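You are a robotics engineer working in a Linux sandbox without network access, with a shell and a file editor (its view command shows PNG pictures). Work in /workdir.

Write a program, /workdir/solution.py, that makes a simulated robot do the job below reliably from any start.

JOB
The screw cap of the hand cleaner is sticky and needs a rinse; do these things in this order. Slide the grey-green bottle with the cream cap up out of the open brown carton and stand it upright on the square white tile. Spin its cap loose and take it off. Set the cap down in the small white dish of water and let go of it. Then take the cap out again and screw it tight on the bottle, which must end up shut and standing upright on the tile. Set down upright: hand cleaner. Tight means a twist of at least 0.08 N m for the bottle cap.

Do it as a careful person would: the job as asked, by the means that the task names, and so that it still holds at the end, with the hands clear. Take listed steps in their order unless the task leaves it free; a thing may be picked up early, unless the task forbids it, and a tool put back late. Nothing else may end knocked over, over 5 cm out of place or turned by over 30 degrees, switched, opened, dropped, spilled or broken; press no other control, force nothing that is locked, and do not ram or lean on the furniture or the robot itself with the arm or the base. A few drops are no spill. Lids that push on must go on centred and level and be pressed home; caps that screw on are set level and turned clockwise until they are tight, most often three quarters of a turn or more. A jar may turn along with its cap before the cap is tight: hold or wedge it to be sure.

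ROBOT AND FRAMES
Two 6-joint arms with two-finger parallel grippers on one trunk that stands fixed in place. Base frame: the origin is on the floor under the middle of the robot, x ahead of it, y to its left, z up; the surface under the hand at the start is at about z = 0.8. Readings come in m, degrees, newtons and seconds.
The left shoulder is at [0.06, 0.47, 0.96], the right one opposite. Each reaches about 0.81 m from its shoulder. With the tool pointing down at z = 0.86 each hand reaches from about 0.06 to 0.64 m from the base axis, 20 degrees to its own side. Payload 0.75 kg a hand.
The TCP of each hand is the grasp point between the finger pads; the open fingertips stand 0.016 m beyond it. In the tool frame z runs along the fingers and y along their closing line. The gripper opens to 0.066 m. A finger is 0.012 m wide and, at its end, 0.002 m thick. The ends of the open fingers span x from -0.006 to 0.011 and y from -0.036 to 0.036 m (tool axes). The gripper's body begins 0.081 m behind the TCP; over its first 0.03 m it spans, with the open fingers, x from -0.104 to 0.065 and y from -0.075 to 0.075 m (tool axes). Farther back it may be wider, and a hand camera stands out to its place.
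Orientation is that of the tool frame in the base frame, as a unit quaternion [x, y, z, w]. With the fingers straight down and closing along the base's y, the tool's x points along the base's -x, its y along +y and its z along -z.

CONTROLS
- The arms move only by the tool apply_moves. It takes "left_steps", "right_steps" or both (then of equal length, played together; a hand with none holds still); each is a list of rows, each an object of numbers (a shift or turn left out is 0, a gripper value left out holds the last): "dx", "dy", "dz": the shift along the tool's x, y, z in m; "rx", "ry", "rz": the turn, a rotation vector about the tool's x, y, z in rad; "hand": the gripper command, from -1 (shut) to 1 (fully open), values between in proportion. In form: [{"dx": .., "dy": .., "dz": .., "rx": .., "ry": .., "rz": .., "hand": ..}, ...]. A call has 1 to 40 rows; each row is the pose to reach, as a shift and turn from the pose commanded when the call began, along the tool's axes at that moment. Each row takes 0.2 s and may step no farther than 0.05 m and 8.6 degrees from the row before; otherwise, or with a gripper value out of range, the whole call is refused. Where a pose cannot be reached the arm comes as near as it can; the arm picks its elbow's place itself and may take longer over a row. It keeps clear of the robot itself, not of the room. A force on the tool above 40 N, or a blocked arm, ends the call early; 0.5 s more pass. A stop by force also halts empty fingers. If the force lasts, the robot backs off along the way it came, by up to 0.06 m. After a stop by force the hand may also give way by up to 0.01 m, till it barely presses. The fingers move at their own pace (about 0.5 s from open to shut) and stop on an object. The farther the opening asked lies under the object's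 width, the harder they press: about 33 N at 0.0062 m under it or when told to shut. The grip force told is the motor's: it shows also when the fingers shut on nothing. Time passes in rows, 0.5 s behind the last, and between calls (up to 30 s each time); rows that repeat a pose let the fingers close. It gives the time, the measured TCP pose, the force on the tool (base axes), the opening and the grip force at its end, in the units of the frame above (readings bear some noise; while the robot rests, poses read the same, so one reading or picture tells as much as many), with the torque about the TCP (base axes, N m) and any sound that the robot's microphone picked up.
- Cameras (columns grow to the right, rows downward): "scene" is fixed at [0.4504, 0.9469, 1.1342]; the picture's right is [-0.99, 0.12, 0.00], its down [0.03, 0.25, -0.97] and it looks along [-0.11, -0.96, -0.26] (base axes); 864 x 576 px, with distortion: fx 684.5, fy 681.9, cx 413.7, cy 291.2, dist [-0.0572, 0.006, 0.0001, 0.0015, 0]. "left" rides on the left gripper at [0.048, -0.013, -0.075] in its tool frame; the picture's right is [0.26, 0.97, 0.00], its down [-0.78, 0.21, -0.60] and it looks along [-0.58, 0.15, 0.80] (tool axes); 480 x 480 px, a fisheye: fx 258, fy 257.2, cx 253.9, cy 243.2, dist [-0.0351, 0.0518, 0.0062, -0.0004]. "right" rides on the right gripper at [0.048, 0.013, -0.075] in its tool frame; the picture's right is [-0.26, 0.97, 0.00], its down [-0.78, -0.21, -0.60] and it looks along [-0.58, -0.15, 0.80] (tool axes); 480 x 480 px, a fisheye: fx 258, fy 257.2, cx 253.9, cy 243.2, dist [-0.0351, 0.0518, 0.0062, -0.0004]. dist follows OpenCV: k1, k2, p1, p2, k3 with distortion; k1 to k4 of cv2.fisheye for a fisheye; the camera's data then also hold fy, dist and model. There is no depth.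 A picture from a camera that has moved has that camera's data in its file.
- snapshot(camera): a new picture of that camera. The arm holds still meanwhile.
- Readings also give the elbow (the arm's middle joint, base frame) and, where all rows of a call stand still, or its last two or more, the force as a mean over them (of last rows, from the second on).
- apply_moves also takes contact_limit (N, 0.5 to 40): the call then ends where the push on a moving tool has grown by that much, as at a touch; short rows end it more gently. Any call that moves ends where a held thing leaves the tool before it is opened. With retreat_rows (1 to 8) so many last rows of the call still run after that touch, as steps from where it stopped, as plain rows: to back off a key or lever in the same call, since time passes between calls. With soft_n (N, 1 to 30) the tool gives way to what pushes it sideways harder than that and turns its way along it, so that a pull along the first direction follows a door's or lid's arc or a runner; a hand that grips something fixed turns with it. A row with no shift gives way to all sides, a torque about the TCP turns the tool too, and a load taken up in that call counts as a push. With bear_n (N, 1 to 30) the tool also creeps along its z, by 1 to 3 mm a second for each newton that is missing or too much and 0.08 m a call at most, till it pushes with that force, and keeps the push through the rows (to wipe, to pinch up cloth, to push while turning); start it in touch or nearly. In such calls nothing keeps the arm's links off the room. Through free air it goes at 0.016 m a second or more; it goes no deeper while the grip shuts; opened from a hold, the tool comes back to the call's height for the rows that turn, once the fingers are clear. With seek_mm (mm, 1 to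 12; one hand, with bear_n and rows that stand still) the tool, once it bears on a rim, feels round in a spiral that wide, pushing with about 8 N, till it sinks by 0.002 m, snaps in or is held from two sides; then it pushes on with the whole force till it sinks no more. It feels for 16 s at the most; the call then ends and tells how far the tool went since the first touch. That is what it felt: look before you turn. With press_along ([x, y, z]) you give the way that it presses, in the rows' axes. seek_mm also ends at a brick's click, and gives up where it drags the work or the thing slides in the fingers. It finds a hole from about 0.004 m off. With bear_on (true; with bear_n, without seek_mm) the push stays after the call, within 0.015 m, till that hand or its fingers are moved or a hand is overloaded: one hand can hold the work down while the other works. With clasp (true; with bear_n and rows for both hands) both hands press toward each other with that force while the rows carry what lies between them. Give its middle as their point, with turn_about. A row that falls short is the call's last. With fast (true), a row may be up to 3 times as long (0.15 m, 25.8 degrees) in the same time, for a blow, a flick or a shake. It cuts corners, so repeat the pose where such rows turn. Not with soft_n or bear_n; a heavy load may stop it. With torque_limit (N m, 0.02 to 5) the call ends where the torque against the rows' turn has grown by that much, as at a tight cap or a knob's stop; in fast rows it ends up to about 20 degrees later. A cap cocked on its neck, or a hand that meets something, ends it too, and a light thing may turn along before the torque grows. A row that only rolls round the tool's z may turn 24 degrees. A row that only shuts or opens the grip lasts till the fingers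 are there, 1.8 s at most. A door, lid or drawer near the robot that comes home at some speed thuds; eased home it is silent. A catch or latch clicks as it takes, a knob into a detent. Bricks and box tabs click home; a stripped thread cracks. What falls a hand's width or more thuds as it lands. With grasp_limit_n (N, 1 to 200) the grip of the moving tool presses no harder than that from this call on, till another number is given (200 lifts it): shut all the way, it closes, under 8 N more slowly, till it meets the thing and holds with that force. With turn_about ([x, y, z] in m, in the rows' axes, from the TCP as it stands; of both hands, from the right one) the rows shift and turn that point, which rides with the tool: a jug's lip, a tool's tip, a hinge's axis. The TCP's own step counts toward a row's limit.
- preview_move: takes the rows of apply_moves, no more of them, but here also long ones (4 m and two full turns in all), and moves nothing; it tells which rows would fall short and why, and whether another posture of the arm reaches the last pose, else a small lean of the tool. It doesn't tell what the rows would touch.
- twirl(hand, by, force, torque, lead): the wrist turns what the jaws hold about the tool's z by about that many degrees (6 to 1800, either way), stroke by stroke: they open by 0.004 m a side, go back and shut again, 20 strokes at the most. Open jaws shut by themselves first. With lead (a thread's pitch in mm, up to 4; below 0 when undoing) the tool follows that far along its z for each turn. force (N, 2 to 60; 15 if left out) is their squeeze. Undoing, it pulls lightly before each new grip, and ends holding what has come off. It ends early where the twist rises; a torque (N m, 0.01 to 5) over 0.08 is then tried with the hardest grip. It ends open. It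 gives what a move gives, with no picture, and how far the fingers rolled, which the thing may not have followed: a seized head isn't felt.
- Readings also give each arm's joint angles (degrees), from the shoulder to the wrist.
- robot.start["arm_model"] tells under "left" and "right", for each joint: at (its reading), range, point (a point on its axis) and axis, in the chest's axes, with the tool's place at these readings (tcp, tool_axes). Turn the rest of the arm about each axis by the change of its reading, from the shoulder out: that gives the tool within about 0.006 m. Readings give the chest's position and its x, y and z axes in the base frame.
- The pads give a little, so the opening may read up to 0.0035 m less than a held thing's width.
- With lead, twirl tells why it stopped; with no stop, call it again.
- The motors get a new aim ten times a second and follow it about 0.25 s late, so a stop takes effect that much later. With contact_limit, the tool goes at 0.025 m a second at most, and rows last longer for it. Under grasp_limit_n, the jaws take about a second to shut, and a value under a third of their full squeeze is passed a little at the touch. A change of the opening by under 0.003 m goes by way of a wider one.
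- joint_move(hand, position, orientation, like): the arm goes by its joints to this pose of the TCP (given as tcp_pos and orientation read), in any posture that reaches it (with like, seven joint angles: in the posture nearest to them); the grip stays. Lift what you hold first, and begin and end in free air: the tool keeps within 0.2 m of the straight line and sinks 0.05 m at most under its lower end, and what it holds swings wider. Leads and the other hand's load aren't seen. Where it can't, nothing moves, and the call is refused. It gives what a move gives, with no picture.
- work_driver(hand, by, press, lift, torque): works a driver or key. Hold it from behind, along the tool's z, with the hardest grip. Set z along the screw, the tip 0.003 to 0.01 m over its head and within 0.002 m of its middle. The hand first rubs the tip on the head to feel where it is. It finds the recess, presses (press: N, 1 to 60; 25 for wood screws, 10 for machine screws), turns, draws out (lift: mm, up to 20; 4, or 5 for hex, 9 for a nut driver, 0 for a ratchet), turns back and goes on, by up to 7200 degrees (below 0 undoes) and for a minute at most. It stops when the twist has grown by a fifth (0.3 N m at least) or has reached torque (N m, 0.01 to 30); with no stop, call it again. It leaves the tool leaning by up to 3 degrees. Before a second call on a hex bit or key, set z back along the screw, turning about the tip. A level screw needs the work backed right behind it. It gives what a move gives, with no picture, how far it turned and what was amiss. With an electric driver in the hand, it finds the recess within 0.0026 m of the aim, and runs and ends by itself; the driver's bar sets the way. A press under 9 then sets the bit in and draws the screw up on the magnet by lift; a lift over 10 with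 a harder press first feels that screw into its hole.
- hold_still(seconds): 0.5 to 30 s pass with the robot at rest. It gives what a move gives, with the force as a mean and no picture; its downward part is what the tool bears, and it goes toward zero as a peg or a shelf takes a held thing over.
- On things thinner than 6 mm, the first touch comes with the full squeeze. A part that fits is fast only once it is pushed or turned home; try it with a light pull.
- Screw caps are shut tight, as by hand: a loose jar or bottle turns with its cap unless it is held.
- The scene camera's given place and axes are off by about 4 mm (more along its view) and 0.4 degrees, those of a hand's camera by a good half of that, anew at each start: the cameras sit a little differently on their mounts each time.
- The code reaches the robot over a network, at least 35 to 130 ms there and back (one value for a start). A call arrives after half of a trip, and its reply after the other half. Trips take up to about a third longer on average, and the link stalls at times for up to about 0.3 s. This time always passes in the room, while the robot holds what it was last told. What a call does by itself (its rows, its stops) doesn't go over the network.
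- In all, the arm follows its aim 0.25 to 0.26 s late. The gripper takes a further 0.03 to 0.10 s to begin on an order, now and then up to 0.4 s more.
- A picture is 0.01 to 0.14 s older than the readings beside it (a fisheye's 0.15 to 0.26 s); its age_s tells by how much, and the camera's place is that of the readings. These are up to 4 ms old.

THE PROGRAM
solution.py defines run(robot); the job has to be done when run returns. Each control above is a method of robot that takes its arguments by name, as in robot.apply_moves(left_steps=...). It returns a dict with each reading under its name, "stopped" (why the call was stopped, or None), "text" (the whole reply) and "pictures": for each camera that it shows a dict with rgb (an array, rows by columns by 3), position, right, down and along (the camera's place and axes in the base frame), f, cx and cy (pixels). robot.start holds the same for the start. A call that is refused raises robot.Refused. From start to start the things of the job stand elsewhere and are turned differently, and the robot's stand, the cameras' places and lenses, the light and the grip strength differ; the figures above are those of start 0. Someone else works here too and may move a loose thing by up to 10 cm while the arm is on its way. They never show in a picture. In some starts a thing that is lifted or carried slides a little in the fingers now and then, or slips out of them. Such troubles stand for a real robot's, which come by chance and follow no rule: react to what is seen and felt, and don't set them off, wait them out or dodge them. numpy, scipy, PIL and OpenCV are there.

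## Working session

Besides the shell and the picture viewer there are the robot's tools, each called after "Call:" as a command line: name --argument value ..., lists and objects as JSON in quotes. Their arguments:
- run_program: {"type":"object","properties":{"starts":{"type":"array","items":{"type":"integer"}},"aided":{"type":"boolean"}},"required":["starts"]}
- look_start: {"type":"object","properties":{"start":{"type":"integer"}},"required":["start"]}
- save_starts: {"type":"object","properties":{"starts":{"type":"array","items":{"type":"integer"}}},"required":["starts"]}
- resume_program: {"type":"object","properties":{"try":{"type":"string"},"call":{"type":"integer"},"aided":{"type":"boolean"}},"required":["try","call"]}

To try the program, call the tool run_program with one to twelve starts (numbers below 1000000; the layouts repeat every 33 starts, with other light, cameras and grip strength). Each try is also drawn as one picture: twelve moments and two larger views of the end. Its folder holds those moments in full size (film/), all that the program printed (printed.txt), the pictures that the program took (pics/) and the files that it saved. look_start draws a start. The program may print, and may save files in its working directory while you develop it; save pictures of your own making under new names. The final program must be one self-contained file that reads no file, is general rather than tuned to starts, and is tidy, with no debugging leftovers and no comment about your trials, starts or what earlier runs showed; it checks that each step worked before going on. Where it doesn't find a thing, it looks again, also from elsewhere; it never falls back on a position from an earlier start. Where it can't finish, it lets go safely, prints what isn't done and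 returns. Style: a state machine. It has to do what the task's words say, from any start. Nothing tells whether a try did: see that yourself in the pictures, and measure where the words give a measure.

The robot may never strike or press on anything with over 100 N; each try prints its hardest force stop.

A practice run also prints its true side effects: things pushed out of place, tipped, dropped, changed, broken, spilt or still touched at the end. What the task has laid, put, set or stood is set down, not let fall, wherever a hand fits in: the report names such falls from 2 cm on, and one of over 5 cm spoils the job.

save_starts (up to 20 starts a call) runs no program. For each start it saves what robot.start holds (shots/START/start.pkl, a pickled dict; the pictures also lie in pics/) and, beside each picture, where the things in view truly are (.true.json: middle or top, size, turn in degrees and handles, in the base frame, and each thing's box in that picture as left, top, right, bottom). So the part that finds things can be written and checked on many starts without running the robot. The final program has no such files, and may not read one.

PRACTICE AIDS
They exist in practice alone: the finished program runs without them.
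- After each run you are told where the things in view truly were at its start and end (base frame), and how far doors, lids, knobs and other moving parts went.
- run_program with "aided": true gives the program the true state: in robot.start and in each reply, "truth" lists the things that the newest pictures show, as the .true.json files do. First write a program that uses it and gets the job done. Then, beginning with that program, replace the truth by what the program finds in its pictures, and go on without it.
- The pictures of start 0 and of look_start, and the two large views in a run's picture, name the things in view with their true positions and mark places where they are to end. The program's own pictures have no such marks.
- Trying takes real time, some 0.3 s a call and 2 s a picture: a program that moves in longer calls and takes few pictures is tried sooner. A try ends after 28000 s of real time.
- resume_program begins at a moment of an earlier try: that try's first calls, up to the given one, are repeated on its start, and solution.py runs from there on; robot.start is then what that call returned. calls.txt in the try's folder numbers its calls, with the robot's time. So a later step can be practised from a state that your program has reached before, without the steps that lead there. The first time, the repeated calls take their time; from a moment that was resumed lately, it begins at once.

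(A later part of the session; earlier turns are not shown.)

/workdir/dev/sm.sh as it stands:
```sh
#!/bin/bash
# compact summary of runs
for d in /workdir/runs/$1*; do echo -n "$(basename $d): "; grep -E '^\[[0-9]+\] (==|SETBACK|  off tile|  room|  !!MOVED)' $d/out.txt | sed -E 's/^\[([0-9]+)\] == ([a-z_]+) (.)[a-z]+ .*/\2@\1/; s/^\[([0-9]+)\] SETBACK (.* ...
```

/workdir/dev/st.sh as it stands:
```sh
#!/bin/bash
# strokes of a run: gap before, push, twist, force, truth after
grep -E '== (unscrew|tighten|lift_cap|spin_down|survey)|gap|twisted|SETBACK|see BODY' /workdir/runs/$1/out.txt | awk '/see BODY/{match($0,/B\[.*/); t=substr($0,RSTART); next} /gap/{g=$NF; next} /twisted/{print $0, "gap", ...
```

Call:
run_program --starts '[21,10,4,6,8,16,18,27]' --aided true

```text
start 21: the program ran to its end; ended at 621 s after 373 calls; force stops 2, the hardest at 40 N; side effects: none; picture: runs/018_start21/film.png
truly, at the start (base frame, m): hand cleaner bottle middle [0.545, -0.062, 0.869], turned 66.0 degrees; baking tile top [0.576, 0.106, 0.805], turned 176.0 degrees; bottle cap middle [0.545, -0.062, 0.936], turned 66.0 degrees; mixing dish top [0.407, 0.275, 0.804], turned 93.0 degrees; mixing dish middle [0.407, 0.275, 0.813], turned 93.0 degrees; baking tile middle [0.576, 0.106, 0.803], turned 176.0 degrees; open carton middle [0.55, -0.07, 0.842], turned 90.0 degrees
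truly, at the end (base frame, m): hand cleaner bottle middle [0.573, 0.105, 0.871], turned 142.0 degrees; baking tile top [0.575, 0.106, 0.805], turned 176.0 degrees; bottle cap middle [0.573, 0.105, 0.938], turned -115.0 degrees; mixing dish top [0.407, 0.275, 0.804], turned 93.0 degrees; mixing dish middle [0.407, 0.275, 0.813], turned 93.0 degrees; top left small parts cabinet drawer middle [0.7, 0.43, 1.048], slid to 0.0 (shut 0.0, open 0.125); second left small parts cabinet drawer middle [0.7, 0.43, 0.975], slid to 0.0 (shut 0.0, open 0.125); marbled clay charm middle [0.699, 0.43, 0.96], turned 180.0 degrees; open carton middle [0.55, -0.07, 0.842], turned 90.0 degrees
truly, parts that move: top left small parts cabinet drawer slides from 0 (shut) to 125 (open) mm: 0 at the start, 0 to 0 on the way, 0 at the end; second left small parts cabinet drawer slides from 0 (shut) to 125 (open) mm: 0 at the start, 0 to 0 on the way, 0 at the end; third left small parts cabinet drawer slides from 0 (shut) to 125 (open) mm: 0 at the start, 0 to 0 on the way, 0 at the end
Setback: the arm was stopped.
Setback: the arm was stopped.
The cap is rinsed and tight, and the bottle stands on the tile.

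start 10: the program ran to its end; ended at 520 s after 303 calls; force stops 0; side effects: none; picture: runs/018_start10/film.png
truly, at the start (base frame, m): hand cleaner bottle middle [0.545, -0.062, 0.869], turned 66.0 degrees; baking tile top [0.593, 0.14, 0.805], turned 111.0 degrees; bottle cap middle [0.545, -0.062, 0.936], turned 66.0 degrees; mixing dish top [0.571, 0.351, 0.804], turned 167.0 degrees; open carton middle [0.55, -0.07, 0.842], turned 90.0 degrees; baking tile middle [0.593, 0.14, 0.803], turned 111.0 degrees; mixing dish middle [0.571, 0.351, 0.813], turned 167.0 degrees
truly, at the end (base frame, m): hand cleaner bottle middle [0.586, 0.138, 0.871], turned -67.0 degrees; baking tile top [0.592, 0.141, 0.805], turned 110.0 degrees; bottle cap middle [0.586, 0.138, 0.938], turned -29.0 degrees; mixing dish top [0.571, 0.352, 0.804], turned 168.0 degrees; top left small parts cabinet drawer middle [0.7, 0.43, 1.048], slid to 0.0 (shut 0.0, open 0.125); mixing dish middle [0.571, 0.352, 0.813], turned 168.0 degrees; second left small parts cabinet drawer middle [0.7, 0.43, 0.975], slid to 0.0 (shut 0.0, open 0.125); top second small parts cabinet drawer middle [0.7, 0.527, 1.048], slid to 0.0 (shut 0.0, open 0.125); open carton middle [0.55, -0.07, 0.842], turned 90.0 degrees
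truly, parts that move: top left small parts cabinet drawer slides from 0 (shut) to 125 (open) mm: 0 at the start, 0 to 0 on the way, 0 at the end; second left small parts cabinet drawer slides from 0 (shut) to 125 (open) mm: 0 at the start, 0 to 0 on the way, 0 at the end; top second small parts cabinet drawer slides from 0 (shut) to 125 (open) mm: 0 at the start, 0 to 0 on the way, 0 at the end; second second small parts cabinet drawer slides from 0 (shut) to 125 (open) mm: 0 at the start, 0 to 0 on the way, 0 at the end; third left small parts cabinet drawer slides from 0 (shut) to 125 (open) mm: 0 at the start, 0 to 0 on the way, 0 at the end; bottom left small parts cabinet drawer slides from 0 (shut) to 125 (open) mm: 0 at the start, 0 to 0 on the way, 0 at the end; third second small parts cabinet drawer slides from 0 (shut) to 125 (open) mm: 0 at the start, 0 to 0 on the way, 0 at the end; bottom second small parts cabinet drawer slides from 0 (shut) to 125 (open) mm: 0 at the start, 0 to 0 on the way, 0 at the end
The cap is rinsed and tight, and the bottle stands on the tile.

start 4: the program ran to its end; ended at 452 s after 265 calls; force stops 1, the hardest at 40 N; side effects: none; picture: runs/018_start4/film.png
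truly, at the start (base frame, m): hand cleaner bottle middle [0.495, -0.112, 0.869], turned 66.0 degrees; baking tile top [0.487, 0.075, 0.805], turned 12.0 degrees; bottle cap middle [0.495, -0.112, 0.936], turned 66.0 degrees; mixing dish top [0.46, 0.246, 0.804], turned 79.0 degrees; open carton middle [0.5, -0.12, 0.842], turned 90.0 degrees; baking tile middle [0.487, 0.075, 0.803], turned 12.0 degrees; mixing dish middle [0.46, 0.246, 0.813], turned 79.0 degrees; top left small parts cabinet drawer middle [0.65, 0.38, 1.048], slid to 0.0 (shut 0.0, open 0.125); second left small parts cabinet drawer middle [0.65, 0.38, 0.975], slid to 0.0 (shut 0.0, open 0.125); marbled clay charm middle [0.649, 0.38, 0.96], turned 180.0 degrees; clay mould pack middle [0.724, -0.242, 0.824], turned -43.0 degrees; third left small parts cabinet drawer middle [0.65, 0.38, 0.902], slid to 0.0 (shut 0.0, open 0.125); melamine board middle [0.692, -0.363, 0.802], turned 89.0 degrees
truly, at the end (base frame, m): hand cleaner bottle middle [0.498, 0.119, 0.871], turned 22.0 degrees; baking tile top [0.486, 0.075, 0.805], turned 12.0 degrees; bottle cap middle [0.498, 0.119, 0.938], turned 93.0 degrees; mixing dish top [0.461, 0.247, 0.804], turned 79.0 degrees; top left small parts cabinet drawer middle [0.65, 0.38, 1.048], slid to 0.0 (shut 0.0, open 0.125); second left small parts cabinet drawer middle [0.65, 0.38, 0.975], slid to 0.0 (shut 0.0, open 0.125); marbled clay charm middle [0.649, 0.38, 0.96], turned 180.0 degrees; mixing dish middle [0.461, 0.247, 0.813], turned 79.0 degrees; open carton middle [0.5, -0.12, 0.842], turned 90.0 degrees; third left small parts cabinet drawer middle [0.65, 0.38, 0.902], slid to 0.0 (shut 0.0, open 0.125)
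truly, parts that move: top left small parts cabinet drawer slides from 0 (shut) to 125 (open) mm: 0 at the start, 0 to 0 on the way, 0 at the end; second left small parts cabinet drawer slides from 0 (shut) to 125 (open) mm: 0 at the start, 0 to 0 on the way, 0 at the end; third left small parts cabinet drawer slides from 0 (shut) to 125 (open) mm: 0 at the start, 0 to 0 on the way, 0 at the end
Setback: the arm was stopped.
Setback: lost sight of what the hand works on.
The cap is rinsed and tight, and the bottle stands on the tile.

start 6: the program ran to its end; ended at 397 s after 223 calls; force stops 0; side effects: none; picture: runs/018_start6/film.png
truly, at the start (base frame, m): hand cleaner bottle middle [0.495, -0.062, 0.869], turned 66.0 degrees; baking tile top [0.534, 0.125, 0.805], turned -142.0 degrees; bottle cap middle [0.495, -0.062, 0.936], turned 66.0 degrees; mixing dish top [0.445, 0.316, 0.804], turned -102.0 degrees; open carton middle [0.5, -0.07, 0.842], turned 90.0 degrees; mixing dish middle [0.445, 0.316, 0.813], turned -102.0 degrees; baking tile middle [0.534, 0.125, 0.803], turned -142.0 degrees
truly, at the end (base frame, m): hand cleaner bottle middle [0.497, 0.148, 0.871], turned -5.0 degrees; baking tile top [0.534, 0.125, 0.805], turned -142.0 degrees; bottle cap middle [0.497, 0.148, 0.938], turned 14.0 degrees; mixing dish top [0.444, 0.316, 0.804], turned -101.0 degrees; top left small parts cabinet drawer middle [0.65, 0.43, 1.048], slid to 0.0 (shut 0.0, open 0.125); mixing dish middle [0.444, 0.316, 0.813], turned -101.0 degrees; second left small parts cabinet drawer middle [0.65, 0.43, 0.975], slid to 0.0 (shut 0.0, open 0.125); open carton middle [0.5, -0.07, 0.842], turned 90.0 degrees; third left small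 parts cabinet drawer middle [0.65, 0.43, 0.902], slid to 0.0 (shut 0.0, open 0.125)
truly, parts that move: top left small parts cabinet drawer slides from 0 (shut) to 125 (open) mm: 0 at the start, 0 to 0 on the way, 0 at the end; second left small parts cabinet drawer slides from 0 (shut) to 125 (open) mm: 0 at the start, 0 to 0 on the way, 0 at the end; third left small parts cabinet drawer slides from 0 (shut) to 125 (open) mm: 0 at the start, 0 to 0 on the way, 0 at the end; bottom left small parts cabinet drawer slides from 0 (shut) to 125 (open) mm: 0 at the start, 0 to 0 on the way, 0 at the end; bottom second small parts cabinet drawer slides from 0 (shut) to 125 (open) mm: 0 at the start, 0 to 0 on the way, 0 at the end
The cap is rinsed and tight, and the bottle stands on the tile.

start 8: the program ran to its end; ended at 453 s after 272 calls; force stops 0; side effects: none; picture: runs/018_start8/film.png
truly, at the start (base frame, m): hand cleaner bottle middle [0.495, -0.062, 0.869], turned 66.0 degrees; baking tile top [0.516, 0.119, 0.805], turned -112.0 degrees; bottle cap middle [0.495, -0.062, 0.936], turned 66.0 degrees; mixing dish top [0.531, 0.298, 0.804], turned 104.0 degrees; open carton middle [0.5, -0.07, 0.842], turned 90.0 degrees; baking tile middle [0.516, 0.119, 0.803], turned -112.0 degrees; mixing dish middle [0.531, 0.298, 0.813], turned 104.0 degrees
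truly, at the end (base frame, m): hand cleaner bottle middle [0.483, 0.166, 0.871], turned 38.0 degrees; baking tile top [0.516, 0.119, 0.805], turned -112.0 degrees; bottle cap middle [0.483, 0.166, 0.938], turned -138.0 degrees; mixing dish top [0.532, 0.297, 0.804], turned 104.0 degrees; top left small parts cabinet drawer middle [0.65, 0.43, 1.048], slid to 0.0 (shut 0.0, open 0.125); second left small parts cabinet drawer middle [0.65, 0.43, 0.975], slid to 0.0 (shut 0.0, open 0.125); mixing dish middle [0.532, 0.297, 0.813], turned 104.0 degrees; open carton middle [0.5, -0.07, 0.842], turned 90.0 degrees; third left small parts cabinet drawer middle [0.65, 0.43, 0.902], slid to 0.0 (shut 0.0, open 0.125)
truly, parts that move: top left small parts cabinet drawer slides from 0 (shut) to 125 (open) mm: 0 at the start, 0 to 0 on the way, 0 at the end; second left small parts cabinet drawer slides from 0 (shut) to 125 (open) mm: 0 at the start, 0 to 0 on the way, 0 at the end; third left small parts cabinet drawer slides from 0 (shut) to 125 (open) mm: 0 at the start, 0 to 0 on the way, 0 at the end; bottom left small parts cabinet drawer slides from 0 (shut) to 125 (open) mm: 0 at the start, 0 to 0 on the way, 0 at the end; bottom second small parts cabinet drawer slides from 0 (shut) to 125 (open) mm: 0 at the start, 0 to 0 on the way, 0 at the end
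The cap is rinsed and tight, and the bottle stands on the tile.

start 16: the program ran to its end; ended at 413 s after 246 calls; force stops 0; side effects: none; picture: runs/018_start16/film.png
truly, at the start (base frame, m): hand cleaner bottle middle [0.495, -0.062, 0.869], turned 66.0 degrees; baking tile top [0.54, 0.121, 0.805], turned 117.0 degrees; bottle cap middle [0.495, -0.062, 0.936], turned 66.0 degrees; mixing dish top [0.531, 0.298, 0.804], turned 162.0 degrees; open carton middle [0.5, -0.07, 0.842], turned 90.0 degrees; baking tile middle [0.54, 0.121, 0.803], turned 117.0 degrees; mixing dish middle [0.531, 0.298, 0.813], turned 162.0 degrees; top left small parts cabinet drawer middle [0.65, 0.43, 1.048], slid to 0.0 (shut 0.0, open 0.125); second left small parts cabinet drawer middle [0.65, 0.43, 0.975], slid to 0.0 (shut 0.0, open 0.125)
truly, at the end (base frame, m): hand cleaner bottle middle [0.49, 0.147, 0.871], turned -81.0 degrees; baking tile top [0.539, 0.122, 0.805], turned 117.0 degrees; bottle cap middle [0.49, 0.147, 0.938], turned -60.0 degrees; mixing dish top [0.531, 0.297, 0.804], turned 163.0 degrees; top left small parts cabinet drawer middle [0.65, 0.43, 1.048], slid to 0.0 (shut 0.0, open 0.125); second left small parts cabinet drawer middle [0.65, 0.43, 0.975], slid to 0.0 (shut 0.0, open 0.125); top second small parts cabinet drawer middle [0.65, 0.527, 1.048], slid to 0.0 (shut 0.0, open 0.125); mixing dish middle [0.531, 0.297, 0.813], turned 163.0 degrees; open carton middle [0.5, -0.07, 0.842], turned 90.0 degrees; second second small parts cabinet drawer middle [0.65, 0.527, 0.975], slid to 0.0 (shut 0.0, open 0.125); third left small parts cabinet drawer middle [0.65, 0.43, 0.902], slid to 0.0 (shut 0.0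, open 0.125)
truly, parts that move: top left small parts cabinet drawer slides from 0 (shut) to 125 (open) mm: 0 at the start, 0 to 0 on the way, 0 at the end; second left small parts cabinet drawer slides from 0 (shut) to 125 (open) mm: 0 at the start, 0 to 0 on the way, 0 at the end; top second small parts cabinet drawer slides from 0 (shut) to 125 (open) mm: 0 at the start, 0 to 0 on the way, 0 at the end; second second small parts cabinet drawer slides from 0 (shut) to 125 (open) mm: 0 at the start, 0 to 0 on the way, 0 at the end; third left small parts cabinet drawer slides from 0 (shut) to 125 (open) mm: 0 at the start, 0 to 0 on the way, 0 at the end; bottom left small parts cabinet drawer slides from 0 (shut) to 125 (open) mm: 0 at the start, 0 to 0 on the way, 0 at the end; third second small parts cabinet drawer slides from 0 (shut) to 125 (open) mm: 0 at the start, 0 to 0 on the way, 0 at the end; bottom second small parts cabinet drawer slides from 0 (shut) to 125 (open) mm: 0 at the start, 0 to 0 on the way, 0 at the end
The cap is rinsed and tight, and the bottle stands on the tile.

start 18: the program ran to its end; ended at 523 s after 292 calls; force stops 1, the hardest at 40 N; side effects: cleaner bottle/cap was dropped, not set down; picture: runs/018_start18/film.png
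truly, at the start (base frame, m): hand cleaner bottle middle [0.495, -0.112, 0.869], turned 66.0 degrees; baking tile top [0.498, 0.053, 0.805], turned -179.0 degrees; bottle cap middle [0.495, -0.112, 0.936], turned 66.0 degrees; mixing dish top [0.48, 0.219, 0.804], turned 14.0 degrees; baking tile middle [0.498, 0.053, 0.803], turned -179.0 degrees; mixing dish middle [0.48, 0.219, 0.813], turned 14.0 degrees; open carton middle [0.5, -0.12, 0.842], turned 90.0 degrees
truly, at the end (base frame, m): hand cleaner bottle middle [0.461, 0.08, 0.871], turned 86.0 degrees; baking tile top [0.498, 0.053, 0.805], turned -179.0 degrees; bottle cap middle [0.48, 0.21, 0.811], turned 24.0 degrees; mixing dish top [0.482, 0.218, 0.804], turned 14.0 degrees; mixing dish middle [0.482, 0.218, 0.813], turned 14.0 degrees; baking tile middle [0.498, 0.053, 0.803], turned -179.0 degrees; bottom left small parts cabinet drawer middle [0.65, 0.38, 0.829], slid to 0.0 (shut 0.0, open 0.125); open carton middle [0.5, -0.12, 0.842], turned 90.0 degrees
truly, parts that move: bottom left small parts cabinet drawer slides from 0 (shut) to 125 (open) mm: 0 at the start, 0 to 0 on the way, 0 at the end
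Setback: the arm was stopped.
Setback: lost sight of what the hand works on.
Setback: lost sight of what the hand works on.
Setback: lost sight of what the hand works on.
Setback: lost sight of what the hand works on.
Setback: lost sight of what the hand works on.
Not done: standing the bottle on the tile, shutting the bottle.

start 27: the program ran to its end; ended at 537 s after 305 calls; force stops 0; side effects: none; picture: runs/018_start27/film.png
truly, at the start (base frame, m): hand cleaner bottle middle [0.545, -0.062, 0.869], turned 66.0 degrees; baking tile top [0.589, 0.208, 0.805], turned 28.0 degrees; bottle cap middle [0.545, -0.062, 0.936], turned 66.0 degrees; mixing dish top [0.412, 0.232, 0.804], turned 47.0 degrees; open carton middle [0.55, -0.07, 0.842], turned 90.0 degrees; mixing dish middle [0.412, 0.232, 0.813], turned 47.0 degrees; baking tile middle [0.589, 0.208, 0.803], turned 28.0 degrees
truly, at the end (base frame, m): hand cleaner bottle middle [0.59, 0.21, 0.871], turned -23.0 degrees; baking tile top [0.589, 0.208, 0.805], turned 28.0 degrees; bottle cap middle [0.59, 0.21, 0.938], turned 68.0 degrees; mixing dish top [0.409, 0.232, 0.804], turned 48.0 degrees; mixing dish middle [0.409, 0.232, 0.813], turned 48.0 degrees; open carton middle [0.55, -0.07, 0.842], turned 90.0 degrees
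Setback: the bottle slipped out of the fingers.
The cap is rinsed and tight, and the bottle stands on the tile.
```

```bash
cd /workdir/dev; ./sm.sh 018; for s in 21 10 4 18; do echo "--- $s"; ./st.sh 018_start$s; done
```

```text
018_start10:  survey@0 (168:[-171.4 117.2]) pickB@3 liftB@16 standB@19 survey@32 (36:[35.7 39.9]) faceB@34 unscrew@43 liftC@108 find_dish@119 room(90, 12)13 dipC@124 fetchC@135 faceB@147 seatC@154 spin_down@178 tighten@245 survey@271 (68:[70.4 53.1]) pickB@273 liftB@290 standB@293 survey@301 (3:[-0.8 6.7]) 
018_start16:  survey@0 (147:[-142.6 123.2]) pickB@3 liftB@28 standB@31 survey@43 (31:[36.9 26.1]) faceB@45 unscrew@54 liftC@114 find_dish@121 room(30, 0)29 dipC@126 fetchC@138 faceB@147 seatC@153 spin_down@166 tighten@222 survey@244 (40:[45.9 32.7]) 
018_start18:  survey@0 (167:[ 5.9 164.9]) pickB@3 liftB@14 standB@17 **the arm was stopped @22** recover@24 survey@28 (58:[-24. -56.6]) pickB@30 liftB@44 standB@47 survey@60 (35:[ 36.6 -22.6]) faceB@62 unscrew@71 liftC@122 find_dish@134 room(0, 0)30 dipC@139 fetchC@152 faceB@162 **lost sight of what the hand works on @168** recover@170 survey@172 (30:[ 36.5 -27.6]) faceB@174 seatC@180 spin_down@220 **lost sight of what the hand works on @224** recover@226 survey@229 (189:[ 36.5 -27.6]) faceB@236 **lost sight of what the hand works on @245** recover@247 survey@250 (187:[ 36.5 -27.6]) faceB@257 **lost sight of what the hand works on @266** recover@268 survey@271 (187:[ 36.5 -27.6]) faceB@278 **lost sight of what the hand works on @287** give_up@289 
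018_start21:  survey@0 (186:[ 19.2 169.8]) pickB@3 liftB@15 standB@18 survey@31 (25:[ 23.9 -26.4]) faceB@33 unscrew@42 **the arm was stopped @57** recover@59 survey@62 (27:[ 25.2 -31.3]) faceB@64 unscrew@73 liftC@139 find_dish@149 room(0, 0)26 dipC@154 fetchC@166 faceB@178 seatC@184 spin_down@198 tighten@258 **the arm was stopped @275** recover@277 survey@280 (54:[ 33.7 -51.8]) faceB@282 spin_down@291 tighten@306 survey@344 (66:[ 44.7 -66. ]) pickB@346 liftB@360 standB@363 survey@371 (2:[1.9 1.1]) 
018_start27:  survey@0 (215:[-165.6 -217.7]) pickB@3 liftB@18 **the bottle slipped out of the fingers @19** recover@21 survey@24 (212:[-164.1 -212.9]) pickB@26 liftB@41 standB@44 survey@55 (52:[-50.9 21.4]) pickB@57 liftB@69 standB@72 survey@80 (20:[-23.1 22.5]) faceB@82 unscrew@90 liftC@150 find_dish@158 room(-5, 0)29 dipC@163 fetchC@175 faceB@184 seatC@190 spin_down@206 tighten@256 survey@278 (47:[-27.9 47.7]) pickB@280 liftB@292 standB@295 survey@303 (4:[1.8 1.3]) 
018_start4:  survey@0 (184:[ -31.1 -184.6]) pickB@3 liftB@16 standB@19 **the arm was stopped @24** recover@26 survey@30 (32:[31.7 29. ]) faceB@32 unscrew@41 liftC@117 find_dish@127 room(0, 0)30 dipC@132 fetchC@147 faceB@157 **lost sight of what the hand works on @163** recover@165 survey@167 (39:[24.6 38.7]) faceB@169 seatC@175 spin_down@196 tighten@241 survey@263 (40:[20.9 40.5]) 
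018_start6:  survey@0 (149:[145.9 123.3]) pickB@3 liftB@15 standB@18 survey@34 (23:[ 18.9 -26.2]) faceB@36 unscrew@45 liftC@100 find_dish@110 room(0, 0)30 dipC@115 fetchC@127 faceB@135 seatC@141 spin_down@157 tighten@200 survey@221 (38:[ 15. -40.9]) 
018_start8:  survey@0 (180:[175.7 48.3]) pickB@3 liftB@18 standB@21 survey@33 (28:[-20.3 -35.2]) faceB@35 unscrew@44 liftC@132 find_dish@140 room(25, 0)29 dipC@145 fetchC@159 faceB@171 seatC@177 spin_down@193 tighten@243 survey@270 (37:[-31.2 -48.2]) 
--- 21
[0] == survey left 0.0
[31] == survey left 59.1
[42] == unscrew left 79.5
[47] 28 14 0.06 [-15. 15. 15.] [-1.4 1.4 -3.4] [-2.2 3. -2.3] 20 gap ] B554,134 y92 y92
[57] SETBACK the arm was stopped 
[62] == survey left 108.1
[73] == unscrew left 128.8
[84] 28 14 0.03 [-15. 11. 13.] [0.2 0.1 0.2] [-0.4 -0.5 -0.5] 19 gap ] B553,139 y118 y119
[90] 28 15 0.03 [-18. 16. 15.] [-0.7 1.9 -4.2] [-2.7 2.1 -2.8] 19 gap 0.1] B553,139 y119 y143
[101] 72 5 -0.03 [-12. 11. 7.] [-0.2 0.3 -0.3] [-2.5 -4. 4.2] 23 gap 0.7] B551,142 y142 y176
[108] 72 5 -0.03 [-13. 12. 7.] [ 0.2 -0.2 0. ] [-1.3 -4.9 4.4] 24 gap 1.] B551,142 y143 y-112
[115] 72 5 -0.06 [-12. 12. 8.] [ 0.2 0.3 -0.1] [-1.7 -1.6 3.9] 23 gap 1.8] B551,142 y144 y-40
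[125] 72 5 -0.01 [-8. 7. 10.] [-0.1 0.2 -0.4] [-0.8 -3.3 3.5] 22 gap 2.2] B549,144 y148 y31
[131] 72 5 -0.04 [-13. 13. 6.] [-0.2 -0.1 0.1] [-1.7 -4.4 4.3] 23 gap 2.8] B549,144 y149 y104
[138] 72 5 0.03 [-11. 13. 7.] [ 0.1 -0.2 -0.5] [-1.5 -3.1 3.3] 23 gap 3.3] B549,145 y149 y175
[139] == lift_cap left 244.9
[198] == spin_down left 327.2
[207] -72 6 -0.1 [-19. 9. 1.] [0.1 0.1 0.2] [ 0.4 5.6 -4. ] 23 gap 3.4] B547,145 y150 y-107
[212] -72 6 -0.03 [-19. 9. 2.] [0.1 0.1 0. ] [-1.2 3.5 -4.8] 24 gap 2.7] B546,145 y148 y-178
[225] -72 6 -0.1 [-19. 10. 2.] [ 0.8 -0.6 -0.1] [ 1.4 2.5 -4.5] 23 gap 2.2] B544,145 y145 y109
[232] -72 6 -0.06 [-18. 9. 4.] [-0.3 -0.2 -0.8] [-0.2 4.4 -5.5] 23 gap 1.7] B545,144 y144 y38
[239] -72 6 -0.03 [-18. 10. 5.] [-1.2 0.3 -0.5] [-0.5 5.5 -5.1] 23 gap 1.1] B544,145 y142 y-34
[249] -72 6 0.1 [-18. 10. 6.] [ 0.4 0.1 -0.3] [ 2.4 5.6 -3.9] 21 gap 0.4] B543,148 y133 y-105
[257] -72 6 -0.01 [-20. 11. 3.] [ 0.4 0.5 -0.2] [ 2.8 9.9 -5. ] 22 gap 0.2] B545,151 y83 y-175
[258] == tighten left 432.4
[266] -28 14 0.18 [-3. 1. 16.] [-0.2 1.1 -2.3] [-1.3 3.6 -4.7] 15 gap ] B547,158 y19 y121
[275] SETBACK the arm was stopped 
[280] == survey left 464.1
[291] == spin_down left 485.2
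[296] -72 6 0.0 [-10. 6. 8.] [-0.3 -0.5 -0.4] [-0.7 6.5 -5.8] 20 gap 0.5] B545,160 y-6 y96
[305] -72 6 0.13 [-19. 10. 4.] [0. 0. 0.] [-0.4 5.9 -3.1] 18 gap 0.3] B543,163 y-69 y33
[306] == tighten left 512.5
[315] -28 14 0.18 [-18. 10. 14.] [-1.3 1.2 -0.3] [-1.6 3.9 -4.6] 13 gap -0.1] B542,168 y-140 y-37
[323] -28 16 0.13 [-11. 7. 16.] [-0.5 0.8 -2.8] [-1.1 3.4 -3.8] 12 gap -0.2] B540,171 y-159 y-57
[333] -28 16 0.18 [-10. 6. 16.] [ 0.1 0.8 -0.6] [-1.9 3.2 -3.9] 11 gap 0.1] B540,173 y177 y-81
[340] -28 16 0.03 [11. -6. 27.] [-0.7 1.2 -3.3] [-3.4 3.3 -4.9] 11 gap -0.3] B538,174 y158 y-100
[344] == survey left 575.0
[371] == survey left 618.5
--- 10
[0] == survey left 0.0
[32] == survey left 64.1
[43] == unscrew left 85.1
[48] 28 14 0.16 [-12. 8. 14.] [-1.6 0.3 -0.9] [-3.7 0.6 -4.9] 12 gap -0.3] B543,159 y84 y84
[61] 28 15 0.07 [ 0. 0. 22.] [-0.2 -0.1 -1.1] [-1.9 0. -2.8] 11 gap -0.2] B541,160 y87 y104
[71] 72 5 0.06 [-13. 10. 2.] [ 0. -0.1 -0.7] [-4.5 -1.8 -5.8] 15 gap 0.3] B541,161 y88 y133
[78] 72 5 0.03 [-15. 13. -1.] [-0.4 -0.2 -0.5] [-5.3 -1. -6. ] 15 gap 1.1] B541,161 y88 y-155
[88] 72 5 0.05 [-16. 12. 0.] [ 0.2 -0.5 -0.1] [-3.7 -0.4 -5.8] 16 gap 1.4] B542,163 y93 y-83
[98] 72 5 0.07 [-15. 11. 1.] [-0.5 0.5 -0.3] [-4.8 -1.3 -6.1] 16 gap 2.2] B545,162 y96 y-10
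[107] 72 5 0.0 [-16. 10. 1.] [ 0.3 0.1 -0.3] [-4.4 -1.5 -6.1] 16 gap 2.8] B545,163 y97 y63
[108] == lift_cap left 198.8
[178] == spin_down left 302.4
[187] -72 6 -0.12 [-12. 4. 10.] [ 0.3 0.4 -0.3] [2.1 2.9 5.7] 17 gap 3.1] B541,166 y94 y133
[196] -72 6 -0.13 [-11. 4. 11.] [ 0.1 0.2 -0.7] [1.8 2.3 4.2] 15 gap 2.5] B540,166 y93 y59
[205] -72 6 -0.11 [-12. 4. 10.] [-0.1 -0.1 -0.7] [0.3 0.2 4.2] 15 gap 1.8] B538,167 y91 y-13
[216] -72 6 -0.12 [-11. 4. 11.] [-0.2 0.1 -0.6] [1.2 1.4 4.1] 14 gap 1.3] B535,168 y86 y-84
[226] -72 6 -0.07 [-14. 6. 8.] [-1.2 0.7 -0.4] [0.3 2.1 4. ] 14 gap 0.7] B533,168 y83 y-157
[234] -72 6 0.08 [-13. 6. 10.] [-0.5 0. -0.5] [2.4 3.5 3.2] 11 gap 0.1] B529,171 y77 y133
[244] -72 6 0.09 [-15. 6. 12.] [-0.8 0.6 -0.4] [1.5 6.1 3. ] 11 gap ] B528,174 y24 y61
[245] == tighten left 422.3
[258] -28 14 0.18 [-4. 1. 22.] [-0.7 0. -0.9] [-1.3 0.8 -0.9] 3 gap -0.1] B521,186 y-28 y9
[267] -28 16 0.18 [-16. 8. 18.] [-0.4 1. -1.1] [-1.8 2.1 -1.6] 2 gap 0.2] B519,188 y-55 y-18
[271] == survey left 465.6
[301] == survey left 516.5
--- 4
[0] == survey left 0.0
[24] SETBACK the arm was stopped 
[30] == survey right 54.5
[41] == unscrew left 78.2
[49] 28 14 0.09 [-14. 14. 18.] [-0.4 0.5 -1.9] [-3.1 1.5 -2.3] 14 gap 0.2] B512,110 y72 y72
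[58] 28 15 0.0 [-9. 11. 21.] [-0.9 1.2 -2.3] [-4.1 0.8 -2.3] 13 gap 0.3] B509,112 y90 y93
[68] 72 5 -0.09 [-9. 9. 10.] [-1.3 1. 0. ] [-2.5 -4.5 5.8] 17 gap 0.3] B504,113 y112 y119
[78] 72 5 -0.04 [-8. 11. 10.] [-0.2 0.1 -0.1] [ 0.2 -1.6 5.9] 17 gap 0.9] B502,112 y119 y-167
[87] 28 18 0.1 [ 7. -5. 31.] [-0.2 1.2 -3.5] [-0.5 4.7 -4.5] 11 gap 1.5] B504,113 y114 y-101
[96] 72 5 -0.05 [-7. 9. 11.] [-0.3 0.3 -0.4] [-0.2 -1.6 5.2] 16 gap 1.6] B504,117 y127 y-75
[102] 72 5 -0.0 [-3. 7. 13.] [ 0. -0.1 -0.2] [ 0.7 -1.4 5.6] 16 gap ] B503,118 y128 y-3
[109] 72 5 -0.04 [-7. 10. 10.] [ 0.1 0. -0.1] [ 1.1 -0.7 5. ] 16 gap 2.7] B503,118 y128 y70
[116] 72 5 -0.1 [-8. 9. 9.] [-0.1 0.2 -0.1] [ 0.1 -1.8 5.1] 16 gap 3.3] B503,118 y129 y143
[117] == lift_cap left 212.7
[163] SETBACK lost sight of what the hand works on 
[167] == survey left 286.5
[196] == spin_down left 325.5
[204] -72 6 -0.0 [-16. 10. 0.] [-0.1 -0.1 0.2] [ 0.8 3.5 -5.2] 17 gap 3.2] B502,116 y129 y-144
[211] -72 6 0.04 [-16. 11. 1.] [-0.9 0.4 -0.4] [-2.7 2.7 -6.2] 16 gap 2.5] B502,115 y129 y143
[222] -72 6 0.02 [-14. 10. 3.] [ 0.2 0. -0.1] [ 0.3 3.4 -5.4] 15 gap ] B499,116 y125 y72
[227] -72 6 0.03 [-14. 11. 2.] [ 0. -0.1 -0.2] [-0.6 2.4 -5.3] 15 gap 1.2] B499,116 y125 y1
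[233] -72 6 0.05 [-10. 8. 4.] [ 0.2 -0.5 -0.1] [-0.6 1.7 -5.2] 15 gap 0.7] B499,116 y125 y-71
[240] -72 6 0.05 [-15. 12. 4.] [ 0. 0.2 -0.3] [-0.9 2. -5.1] 15 gap 0.1] B499,116 y124 y-144
[241] == tighten left 411.5
[251] -28 14 0.23 [-10. 8. 13.] [-0.1 0.3 -0.3] [-2.5 2.9 -1.7] 11 gap -0.3] B499,114 y73 y144
[259] -28 16 0.2 [-11. 10. 16.] [-0.5 0.7 -0.6] [-0.3 5.1 -5.2] 10 gap 0.1] B497,116 y44 y115
[263] == survey left 449.2
--- 18
[0] == survey left 0.0
[22] SETBACK the arm was stopped 
[28] == survey right 52.0
[60] == survey left 109.0
[71] == unscrew left 131.1
[77] 28 14 0.16 [-7. 7. 14.] [ 0. -1.1 1.1] [-0.1 -0.2 -3.5] 11 gap -0.5] B461,75 y74 y74
[84] 28 15 0.05 [-10. 12. 13.] [-1.1 0.1 -0.6] [-1.4 1. -2.8] 12 gap -0.2] B460,76 y77 y81
[89] 72 5 -0.01 [-12. 13. 5.] [-0.5 -0.1 -0.3] [-1.4 -0.5 0.9] 18 gap 0.3] B460,77 y79 y102
[94] 72 5 -0.07 [-9. 13. 4.] [ 0.2 0. -0.3] [-0.9 0.2 1.1] 17 gap 0.8] B460,77 y80 y175
[100] 72 5 0.01 [-1. 3. 10.] [-0.2 0.2 -0.2] [-0.1 0.5 1. ] 17 gap 1.4] B460,79 y83 y-115
[109] 72 5 -0.03 [-10. 14. 4.] [ 0.1 0.3 -0.1] [ 0.2 -0.5 0.9] 15 gap 2.] B460,80 y85 y-42
[115] 72 5 0.0 [-10. 15. 4.] [ 0.4 0. -0.1] [ 0. -0.5 1.5] 16 gap 2.4] B461,80 y85 y29
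[121] 72 5 -0.04 [-9. 12. 5.] [0.2 0.6 0.4] [-1.1 0.3 1.5] 16 gap ] B461,80 y85 y100
[122] == lift_cap left 233.7
[168] SETBACK lost sight of what the hand works on 
[172] == survey left 309.0
[220] == spin_down left 372.9
[224] SETBACK lost sight of what the hand works on 
[229] == survey left 384.3
[245] SETBACK lost sight of what the hand works on 
[250] == survey left 432.1
[266] SETBACK lost sight of what the hand works on 
[271] == survey left 477.3
[287] SETBACK lost sight of what the hand works on 
```

```bash
cd /workdir/runs; for s in 10 16 8 27 6 21 4 18; do echo "--- $s"; grep -E 'miss|off tile|down' 018_start$s/out.txt | cut -c1-150 | awk '/off tile/{n++} n<=2' | grep -vE 'down (12|3)\.'; done; sed -n '/== stand_bottle/,/== survey/p' 018_start4/out.txt | head -20 | cut -c1-330
```

```text
--- 10
[3]   off tile 168.63 [-116.4 -168.6    0. ] true [-171.4  117.2]
[21]   miss [ 9.4  4.  -0. ] true [  16.9   22.7 -189. ] stretch 429.25
[23]   miss [-2.7 22.5 -0. ] true [   7.3   24.9 -114. ] stretch 416.98
[25]   miss [-5.2  3.7 -0. ] true [  12.8    2.7 -102. ] stretch 396.41
[28]   down -3.0 [-0.5  2.2 -4. ] [0.7 0.7 2.7]
[29]   down -9.0 [-0.1 -0.3 -4.8] [-7.4  7.8  8.1]
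[34]   off tile 36.36 [-36.4  30.3   0. ] true [35.7 39.9]
[178] == spin_down left 302.4
--- 16
[3]   off tile 147.57 [-123.9 -147.6    0. ] true [-142.6  123.2]
[33]   miss [-14.3   8.6  -0. ] true [ -16.    -2.8 -181. ] stretch 448.29
[35]   miss [-10.7 -10.5  -0. ] true [  -2.9  -15.2 -107. ] stretch 406.77
[37]   miss [ 2.7  0.9 -0. ] true [  8.1  -5.  -99. ] stretch 406.76
[40]   down -3.0 [ 0.7  0.9 -0.8] [ 1.9 -0.6  4.7]
[45]   off tile 31.74 [-23.7  31.7   0. ] true [36.9 26.1]
[166] == spin_down left 273.8
--- 8
[3]   off tile 180.23 [  48.6 -180.2    0. ] true [175.7  48.3]
[23]   miss [-28.  13.  -0.] true [ -25.9   -1.2 -175. ] stretch 447.0
[25]   miss [-12.8 -22.3  -0. ] true [   1.   -16.8 -101. ] stretch 395.28
[27]   miss [ 6.   4.6 -0. ] true [ 16.    3.6 -94. ] stretch 402.95
[30]   down -3.0 [ 0.4 -0.5  0.9] [0.1 1.6 6.9]
[35]   off tile 28.06 [-28.1  12.5   0. ] true [-20.3 -35.2]
[193] == spin_down left 317.9
--- 27
[3]   off tile 215.94 [-171.9 -215.9    0. ] true [-165.6 -217.7]
[26]   off tile 212.26 [-167.6 -212.3    0. ] true [-164.1 -212.9]
[46]   miss [-2.2 25.9 -0. ] true [   7.5   32.2 -186. ] stretch 413.44
[48]   miss [-5.6 -9.5 -0. ] true [  11.6    6.5 -110. ] stretch 372.08
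[51]   down -3.0 [-0.4  0.2 -2.5] [ 0.5 -3.   4.6]
[52]   down -9.0 [ 0.9  0.  -2.7] [-8.5  6.7  9.2]
--- 6
[3]   off tile 149.06 [-149.1 -131.6    0. ] true [145.9 123.3]
[20]   miss [-5.4 -0.4 -0. ] true [  -4.4   -3.5 -180. ] stretch 440.42
[22]   miss [-12.3   0.9  -0. ] true [  -0.7   -1.1 -106. ] stretch 412.76
[25]   miss [19.8 -5.2 -0. ] true [ 17.5  -5.1 -93. ] stretch 400.8
[28]   miss [ 3.3 -1.7 -0. ] true [  1.4  -2.2 -93. ] stretch 414.46
[31]   down -3.0 [ 1.9 -0.3  3.1] [ 0.6 -0.3  6.8]
[36]   off tile 23.08 [-18.5  23.1   0. ] true [ 18.9 -26.2]
[157] == spin_down left 274.1
--- 21
[3]   off tile 186.11 [  -9.9 -186.1    0. ] true [ 19.2 169.8]
[20]   miss [ 10.4 -14.6  -0. ] true [   9.2  -27.  -184. ] stretch 423.89
[22]   miss [ -8.  -20.9  -0. ] true [  -0.8  -18.  -105. ] stretch 421.19
[25]   miss [ 9.8  1.2 -0. ] true [  6.7   0.6 -96. ] stretch 429.49
[28]   down -3.0 [ 0.4 -1.6  1.5] [ 3.9 -2.8  5.3]
[33]   off tile 25.84 [-22.4  25.8   0. ] true [ 23.9 -26.4]
--- 4
[3]   off tile 184.44 [ -32.  -184.4    0. ] true [ -31.1 -184.6]
[21]   miss [50.5 40.8 -0. ] true [ -17.2   27.3 -175. ] stretch 544.54
[23]   miss [-62.4  -8.8  -0. ] true [-66.5 -17.6 -98. ] stretch 590.33
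[32]   off tile 32.89 [32.9 31.4  0. ] true [31.7 29. ]
--- 18
[3]   off tile 167.11 [  -9.2 -167.1    0. ] true [  5.9 164.9]
[19]   miss [60.4 26.7 -0. ] true [   5.6   -3.  -180. ] stretch 554.25
[21]   miss [-62.8 -22.4  -0. ] true [-54.9 -29.8 -99. ] stretch 587.94
[30]   off tile 58.55 [26.3 58.5  0. ] true [-24.  -56.6]
[49]   miss [ 7.1 10.5 -0. ] true [   7.1   13.  -179. ] stretch 523.23
[51]   miss [-14.2  -0.8  -0. ] true [  -1.4    1.1 -103. ] stretch 489.18
[53]   miss [ 1.6 -3.1 -0. ] true [ 13.9   1.4 -98. ] stretch 480.11
[56]   down -3.0 [ 0.6 -0.2 -1.1] [ 1.7 -2.1  5.8]
[57]   down -9.0 [ 1.4 -1.3 -0.8] [ 3.8 -6.6 11.6]
[19] == stand_bottle right 37.0
[21]   see WHOLE_BODY 0.56 [ 413   65 1032] tilt [ 1.1 -1.5] hand [ 38.4  12.4 -41. ] B[473  70 978] y71 t1 C[ 474   69 1045] y71 t1
[21]   scan TILE 0.69 [493 103 798] tilt [4.7 0.5] hand [230.9  24.7 117.8] [0.487, 0.075, 0.803]
[21]   miss [50.5 40.8 -0. ] true [ -17.2   27.3 -175. ] stretch 544.54
[23]   see WHOLE_BODY 0.69 [534 122 950] tilt [ 4.3 -1.1] hand [ 20.4 -11.6  25. ] B[523 116 901] y71 t2 C[524 115 968] y71 t2
[23]   scan TILE 0.64 [495 100 793] tilt [3.6 2.7] hand [183.7  -3.1  35.2] [0.487, 0.075, 0.803]
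[23]   miss [-62.4  -8.8  -0. ] true [-66.5 -17.6 -98. ] stretch 590.33
[24]   !! stopped in row 5 (right hand): the force on the tool passed its limit at 40 N (the readings are from after the stop); the commanded pose is now the measured one
[24] SETBACK the arm was stopped 
[26] B[510 109 872] y71 t2 C[511 109 939] y71 t2
[26] == recover right 46.6
[30] == survey right 54.5
```

```bash
cd /workdir/runs; sed -n '/== dip_cap/,/\[229\]/p' 018_start18/out.txt | cut -c1-190 | grep -v 'see BODY'; cat 018_start18/printed.txt | tail -3
```

```text
[139] == dip_cap left 257.8
[143]   see DISH 0.93 [479 222 799] tilt [1.  0.9] hand [18.2  0.4 91.8] [0.48, 0.219, 0.813]
[145]   see DISH 0.86 [479 221 799] tilt [1.  0.9] hand [ 8.9 -0.3 56.5] [0.48, 0.219, 0.813]
[149]   see DISH 0.7 [480 222 798] tilt [1.4 1.3] hand [ 4.1  0.1 30.4] [0.48, 0.219, 0.813]
[150]   dipped [ 5.  -2.4 14.9] [ 8.1 -4.3 14.3] 23.7
[152] == fetch_cap left 278.8
[153]   see CAP_TOP 0.84 [484 220 810] tilt [1.2 1. ] hand [ 5.2  2.  50.4] B[461  80 871] y86 t0 C[483 218 811] y-180 t0
[155]   see CAP_TOP 0.67 [484 219 810] tilt [1.2 1. ] hand [ 4.2 -0.4 26. ] B[461  80 871] y86 t0 C[483 218 811] y-180 t0
[159]   see CAP_TOP 0.71 [484 219 810] tilt [1.2 1.1] hand [ 1.   0.9 11.9] B[461  80 871] y86 t0 C[483 218 811] y-180 t0
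[162] == face_bottle left 293.9
[165]   scan BODY 0.87 [457 190 923] tilt [ 1.4 -0.6] hand [105.   74.3  85.3] B[461  80 871] y86 t0 C[ 461   78 1022] y166 t8
[168] SETBACK lost sight of what the hand works on 
[170] B[461  80 871] y86 t0 C[453 190 962] y176 t8
[170] == recover left 303.8
[172] == survey left 309.0
[174]   scan WHOLE_BODY 0.8 [463  81 916] tilt [2.2 6.3] hand [-125.9  -61.8  349.7] B[461  80 871] y86 t0 C[ 329  331 1150] y147 t23
[174]   scan TILE 0.65 [479  51 783] tilt [1.9 4.4] hand [-89. -70. 481.] [0.498, 0.053, 0.803]
[174]   off tile 30.6 [-28.8  30.6   0. ] true [ 36.5 -27.6]
[174] == face_bottle left 311.7
[177]   scan BODY 0.86 [458 190 920] tilt [ 4.1 -0.5] hand [104.   76.2  85.9] B[461  80 871] y86 t0 C[ 460   79 1021] y152 t7
[180] == seat_cap left 324.6
[181]   slant 6.91 stretch 487.51
[184]   see CAP 0.68 [461 212 937] tilt [3.7 0.2] hand [ 0.8  0.4 12.3] B[461  80 871] y86 t0 C[459 210 939] y164 t3
[184]   gap [-0.2 -6.4 40. ]
[188]   see CAP 0.69 [460 220 913] tilt [3.7 0.2] hand [ 0.8  0.3 12.6] B[461  80 871] y86 t0 C[459 219 915] y164 t4
[188]   gap [-0.8 -1.  21.6]
[192]   see CAP 0.67 [461 222 902] tilt [3.7 0.2] hand [ 1.   0.2 12.6] B[461  80 871] y86 t0 C[459 221 904] y163 t4
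[192]   gap [-1.  -0.3 13.7]
[196]   see CAP 0.68 [461 224 896] tilt [3.7 0.2] hand [ 0.8  0.3 12.5] B[461  80 871] y86 t0 C[459 223 898] y164 t4
[196]   gap [-1.3  1.  11.1]
[200]   see CAP 0.68 [463 223 896] tilt [3.7 0.2] hand [ 0.3  0.6 12.6] B[461  80 871] y86 t0 C[461 221 898] y164 t3
[200]   gap [ 0.2 -0.1 12.1]
[202]   see CAP 0.69 [464 223 885] tilt [3.7 0.2] hand [ 0.7  0.5 12.3] B[461  80 871] y86 t0 C[463 221 886] y164 t3
[202]   gap [ 3.9 -1.7  1.5]
[202]   seat missed
[206]   see CAP 0.69 [457 225 900] tilt [3.7 0.2] hand [ 0.7  0.2 12.5] B[461  80 871] y86 t0 C[455 224 902] y164 t4
[206]   gap [-6.6 -0.  23.2]
[210]   see CAP 0.66 [461 228 887] tilt [3.7 0.2] hand [ 1.   0.3 12.8] B[461  80 871] y86 t0 C[459 226 889] y164 t4
[210]   gap [-3.8  1.9 12.2]
[214]   see CAP 0.68 [462 228 883] tilt [3.7 0.2] hand [ 0.9  0.1 12.8] B[461  80 871] y86 t0 C[460 226 885] y164 t3
[214]   gap [-3.1  1.4 10.9]
[217]   see CAP 0.69 [463 227 883] tilt [3.7 0.2] hand [ 0.9  0.1 12.6] B[461  80 871] y86 t0 C[462 226 885] y164 t3
[217]   gap [-1.9  1.  11.4]
[219]   see CAP 0.69 [463 228 870] tilt [3.7 0.2] hand [ 0.9  0.3 12.6] B[461  80 871] y86 t0 C[461 227 872] y164 t3
[219]   gap [-2.7  1.2  1.2]
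[220] == spin_down left 372.9
[224]   see BOTTLE 0.32 [469 221 867] tilt [ 3.  -0.1] hand [-4.4 -7.8 17.3] B[461  80 871] y86 t0 C[480 210 811] y24 t180
[224] SETBACK lost sight of what the hand works on 
[226] B[461  80 871] y86 t0 C[480 210 811] y24 t180
[226] == recover left 377.8
[229] == survey left 384.3
Setback: lost sight of what the hand works on.
Setback: lost sight of what the hand works on.
Not done: standing the bottle on the tile, shutting the bottle.
```

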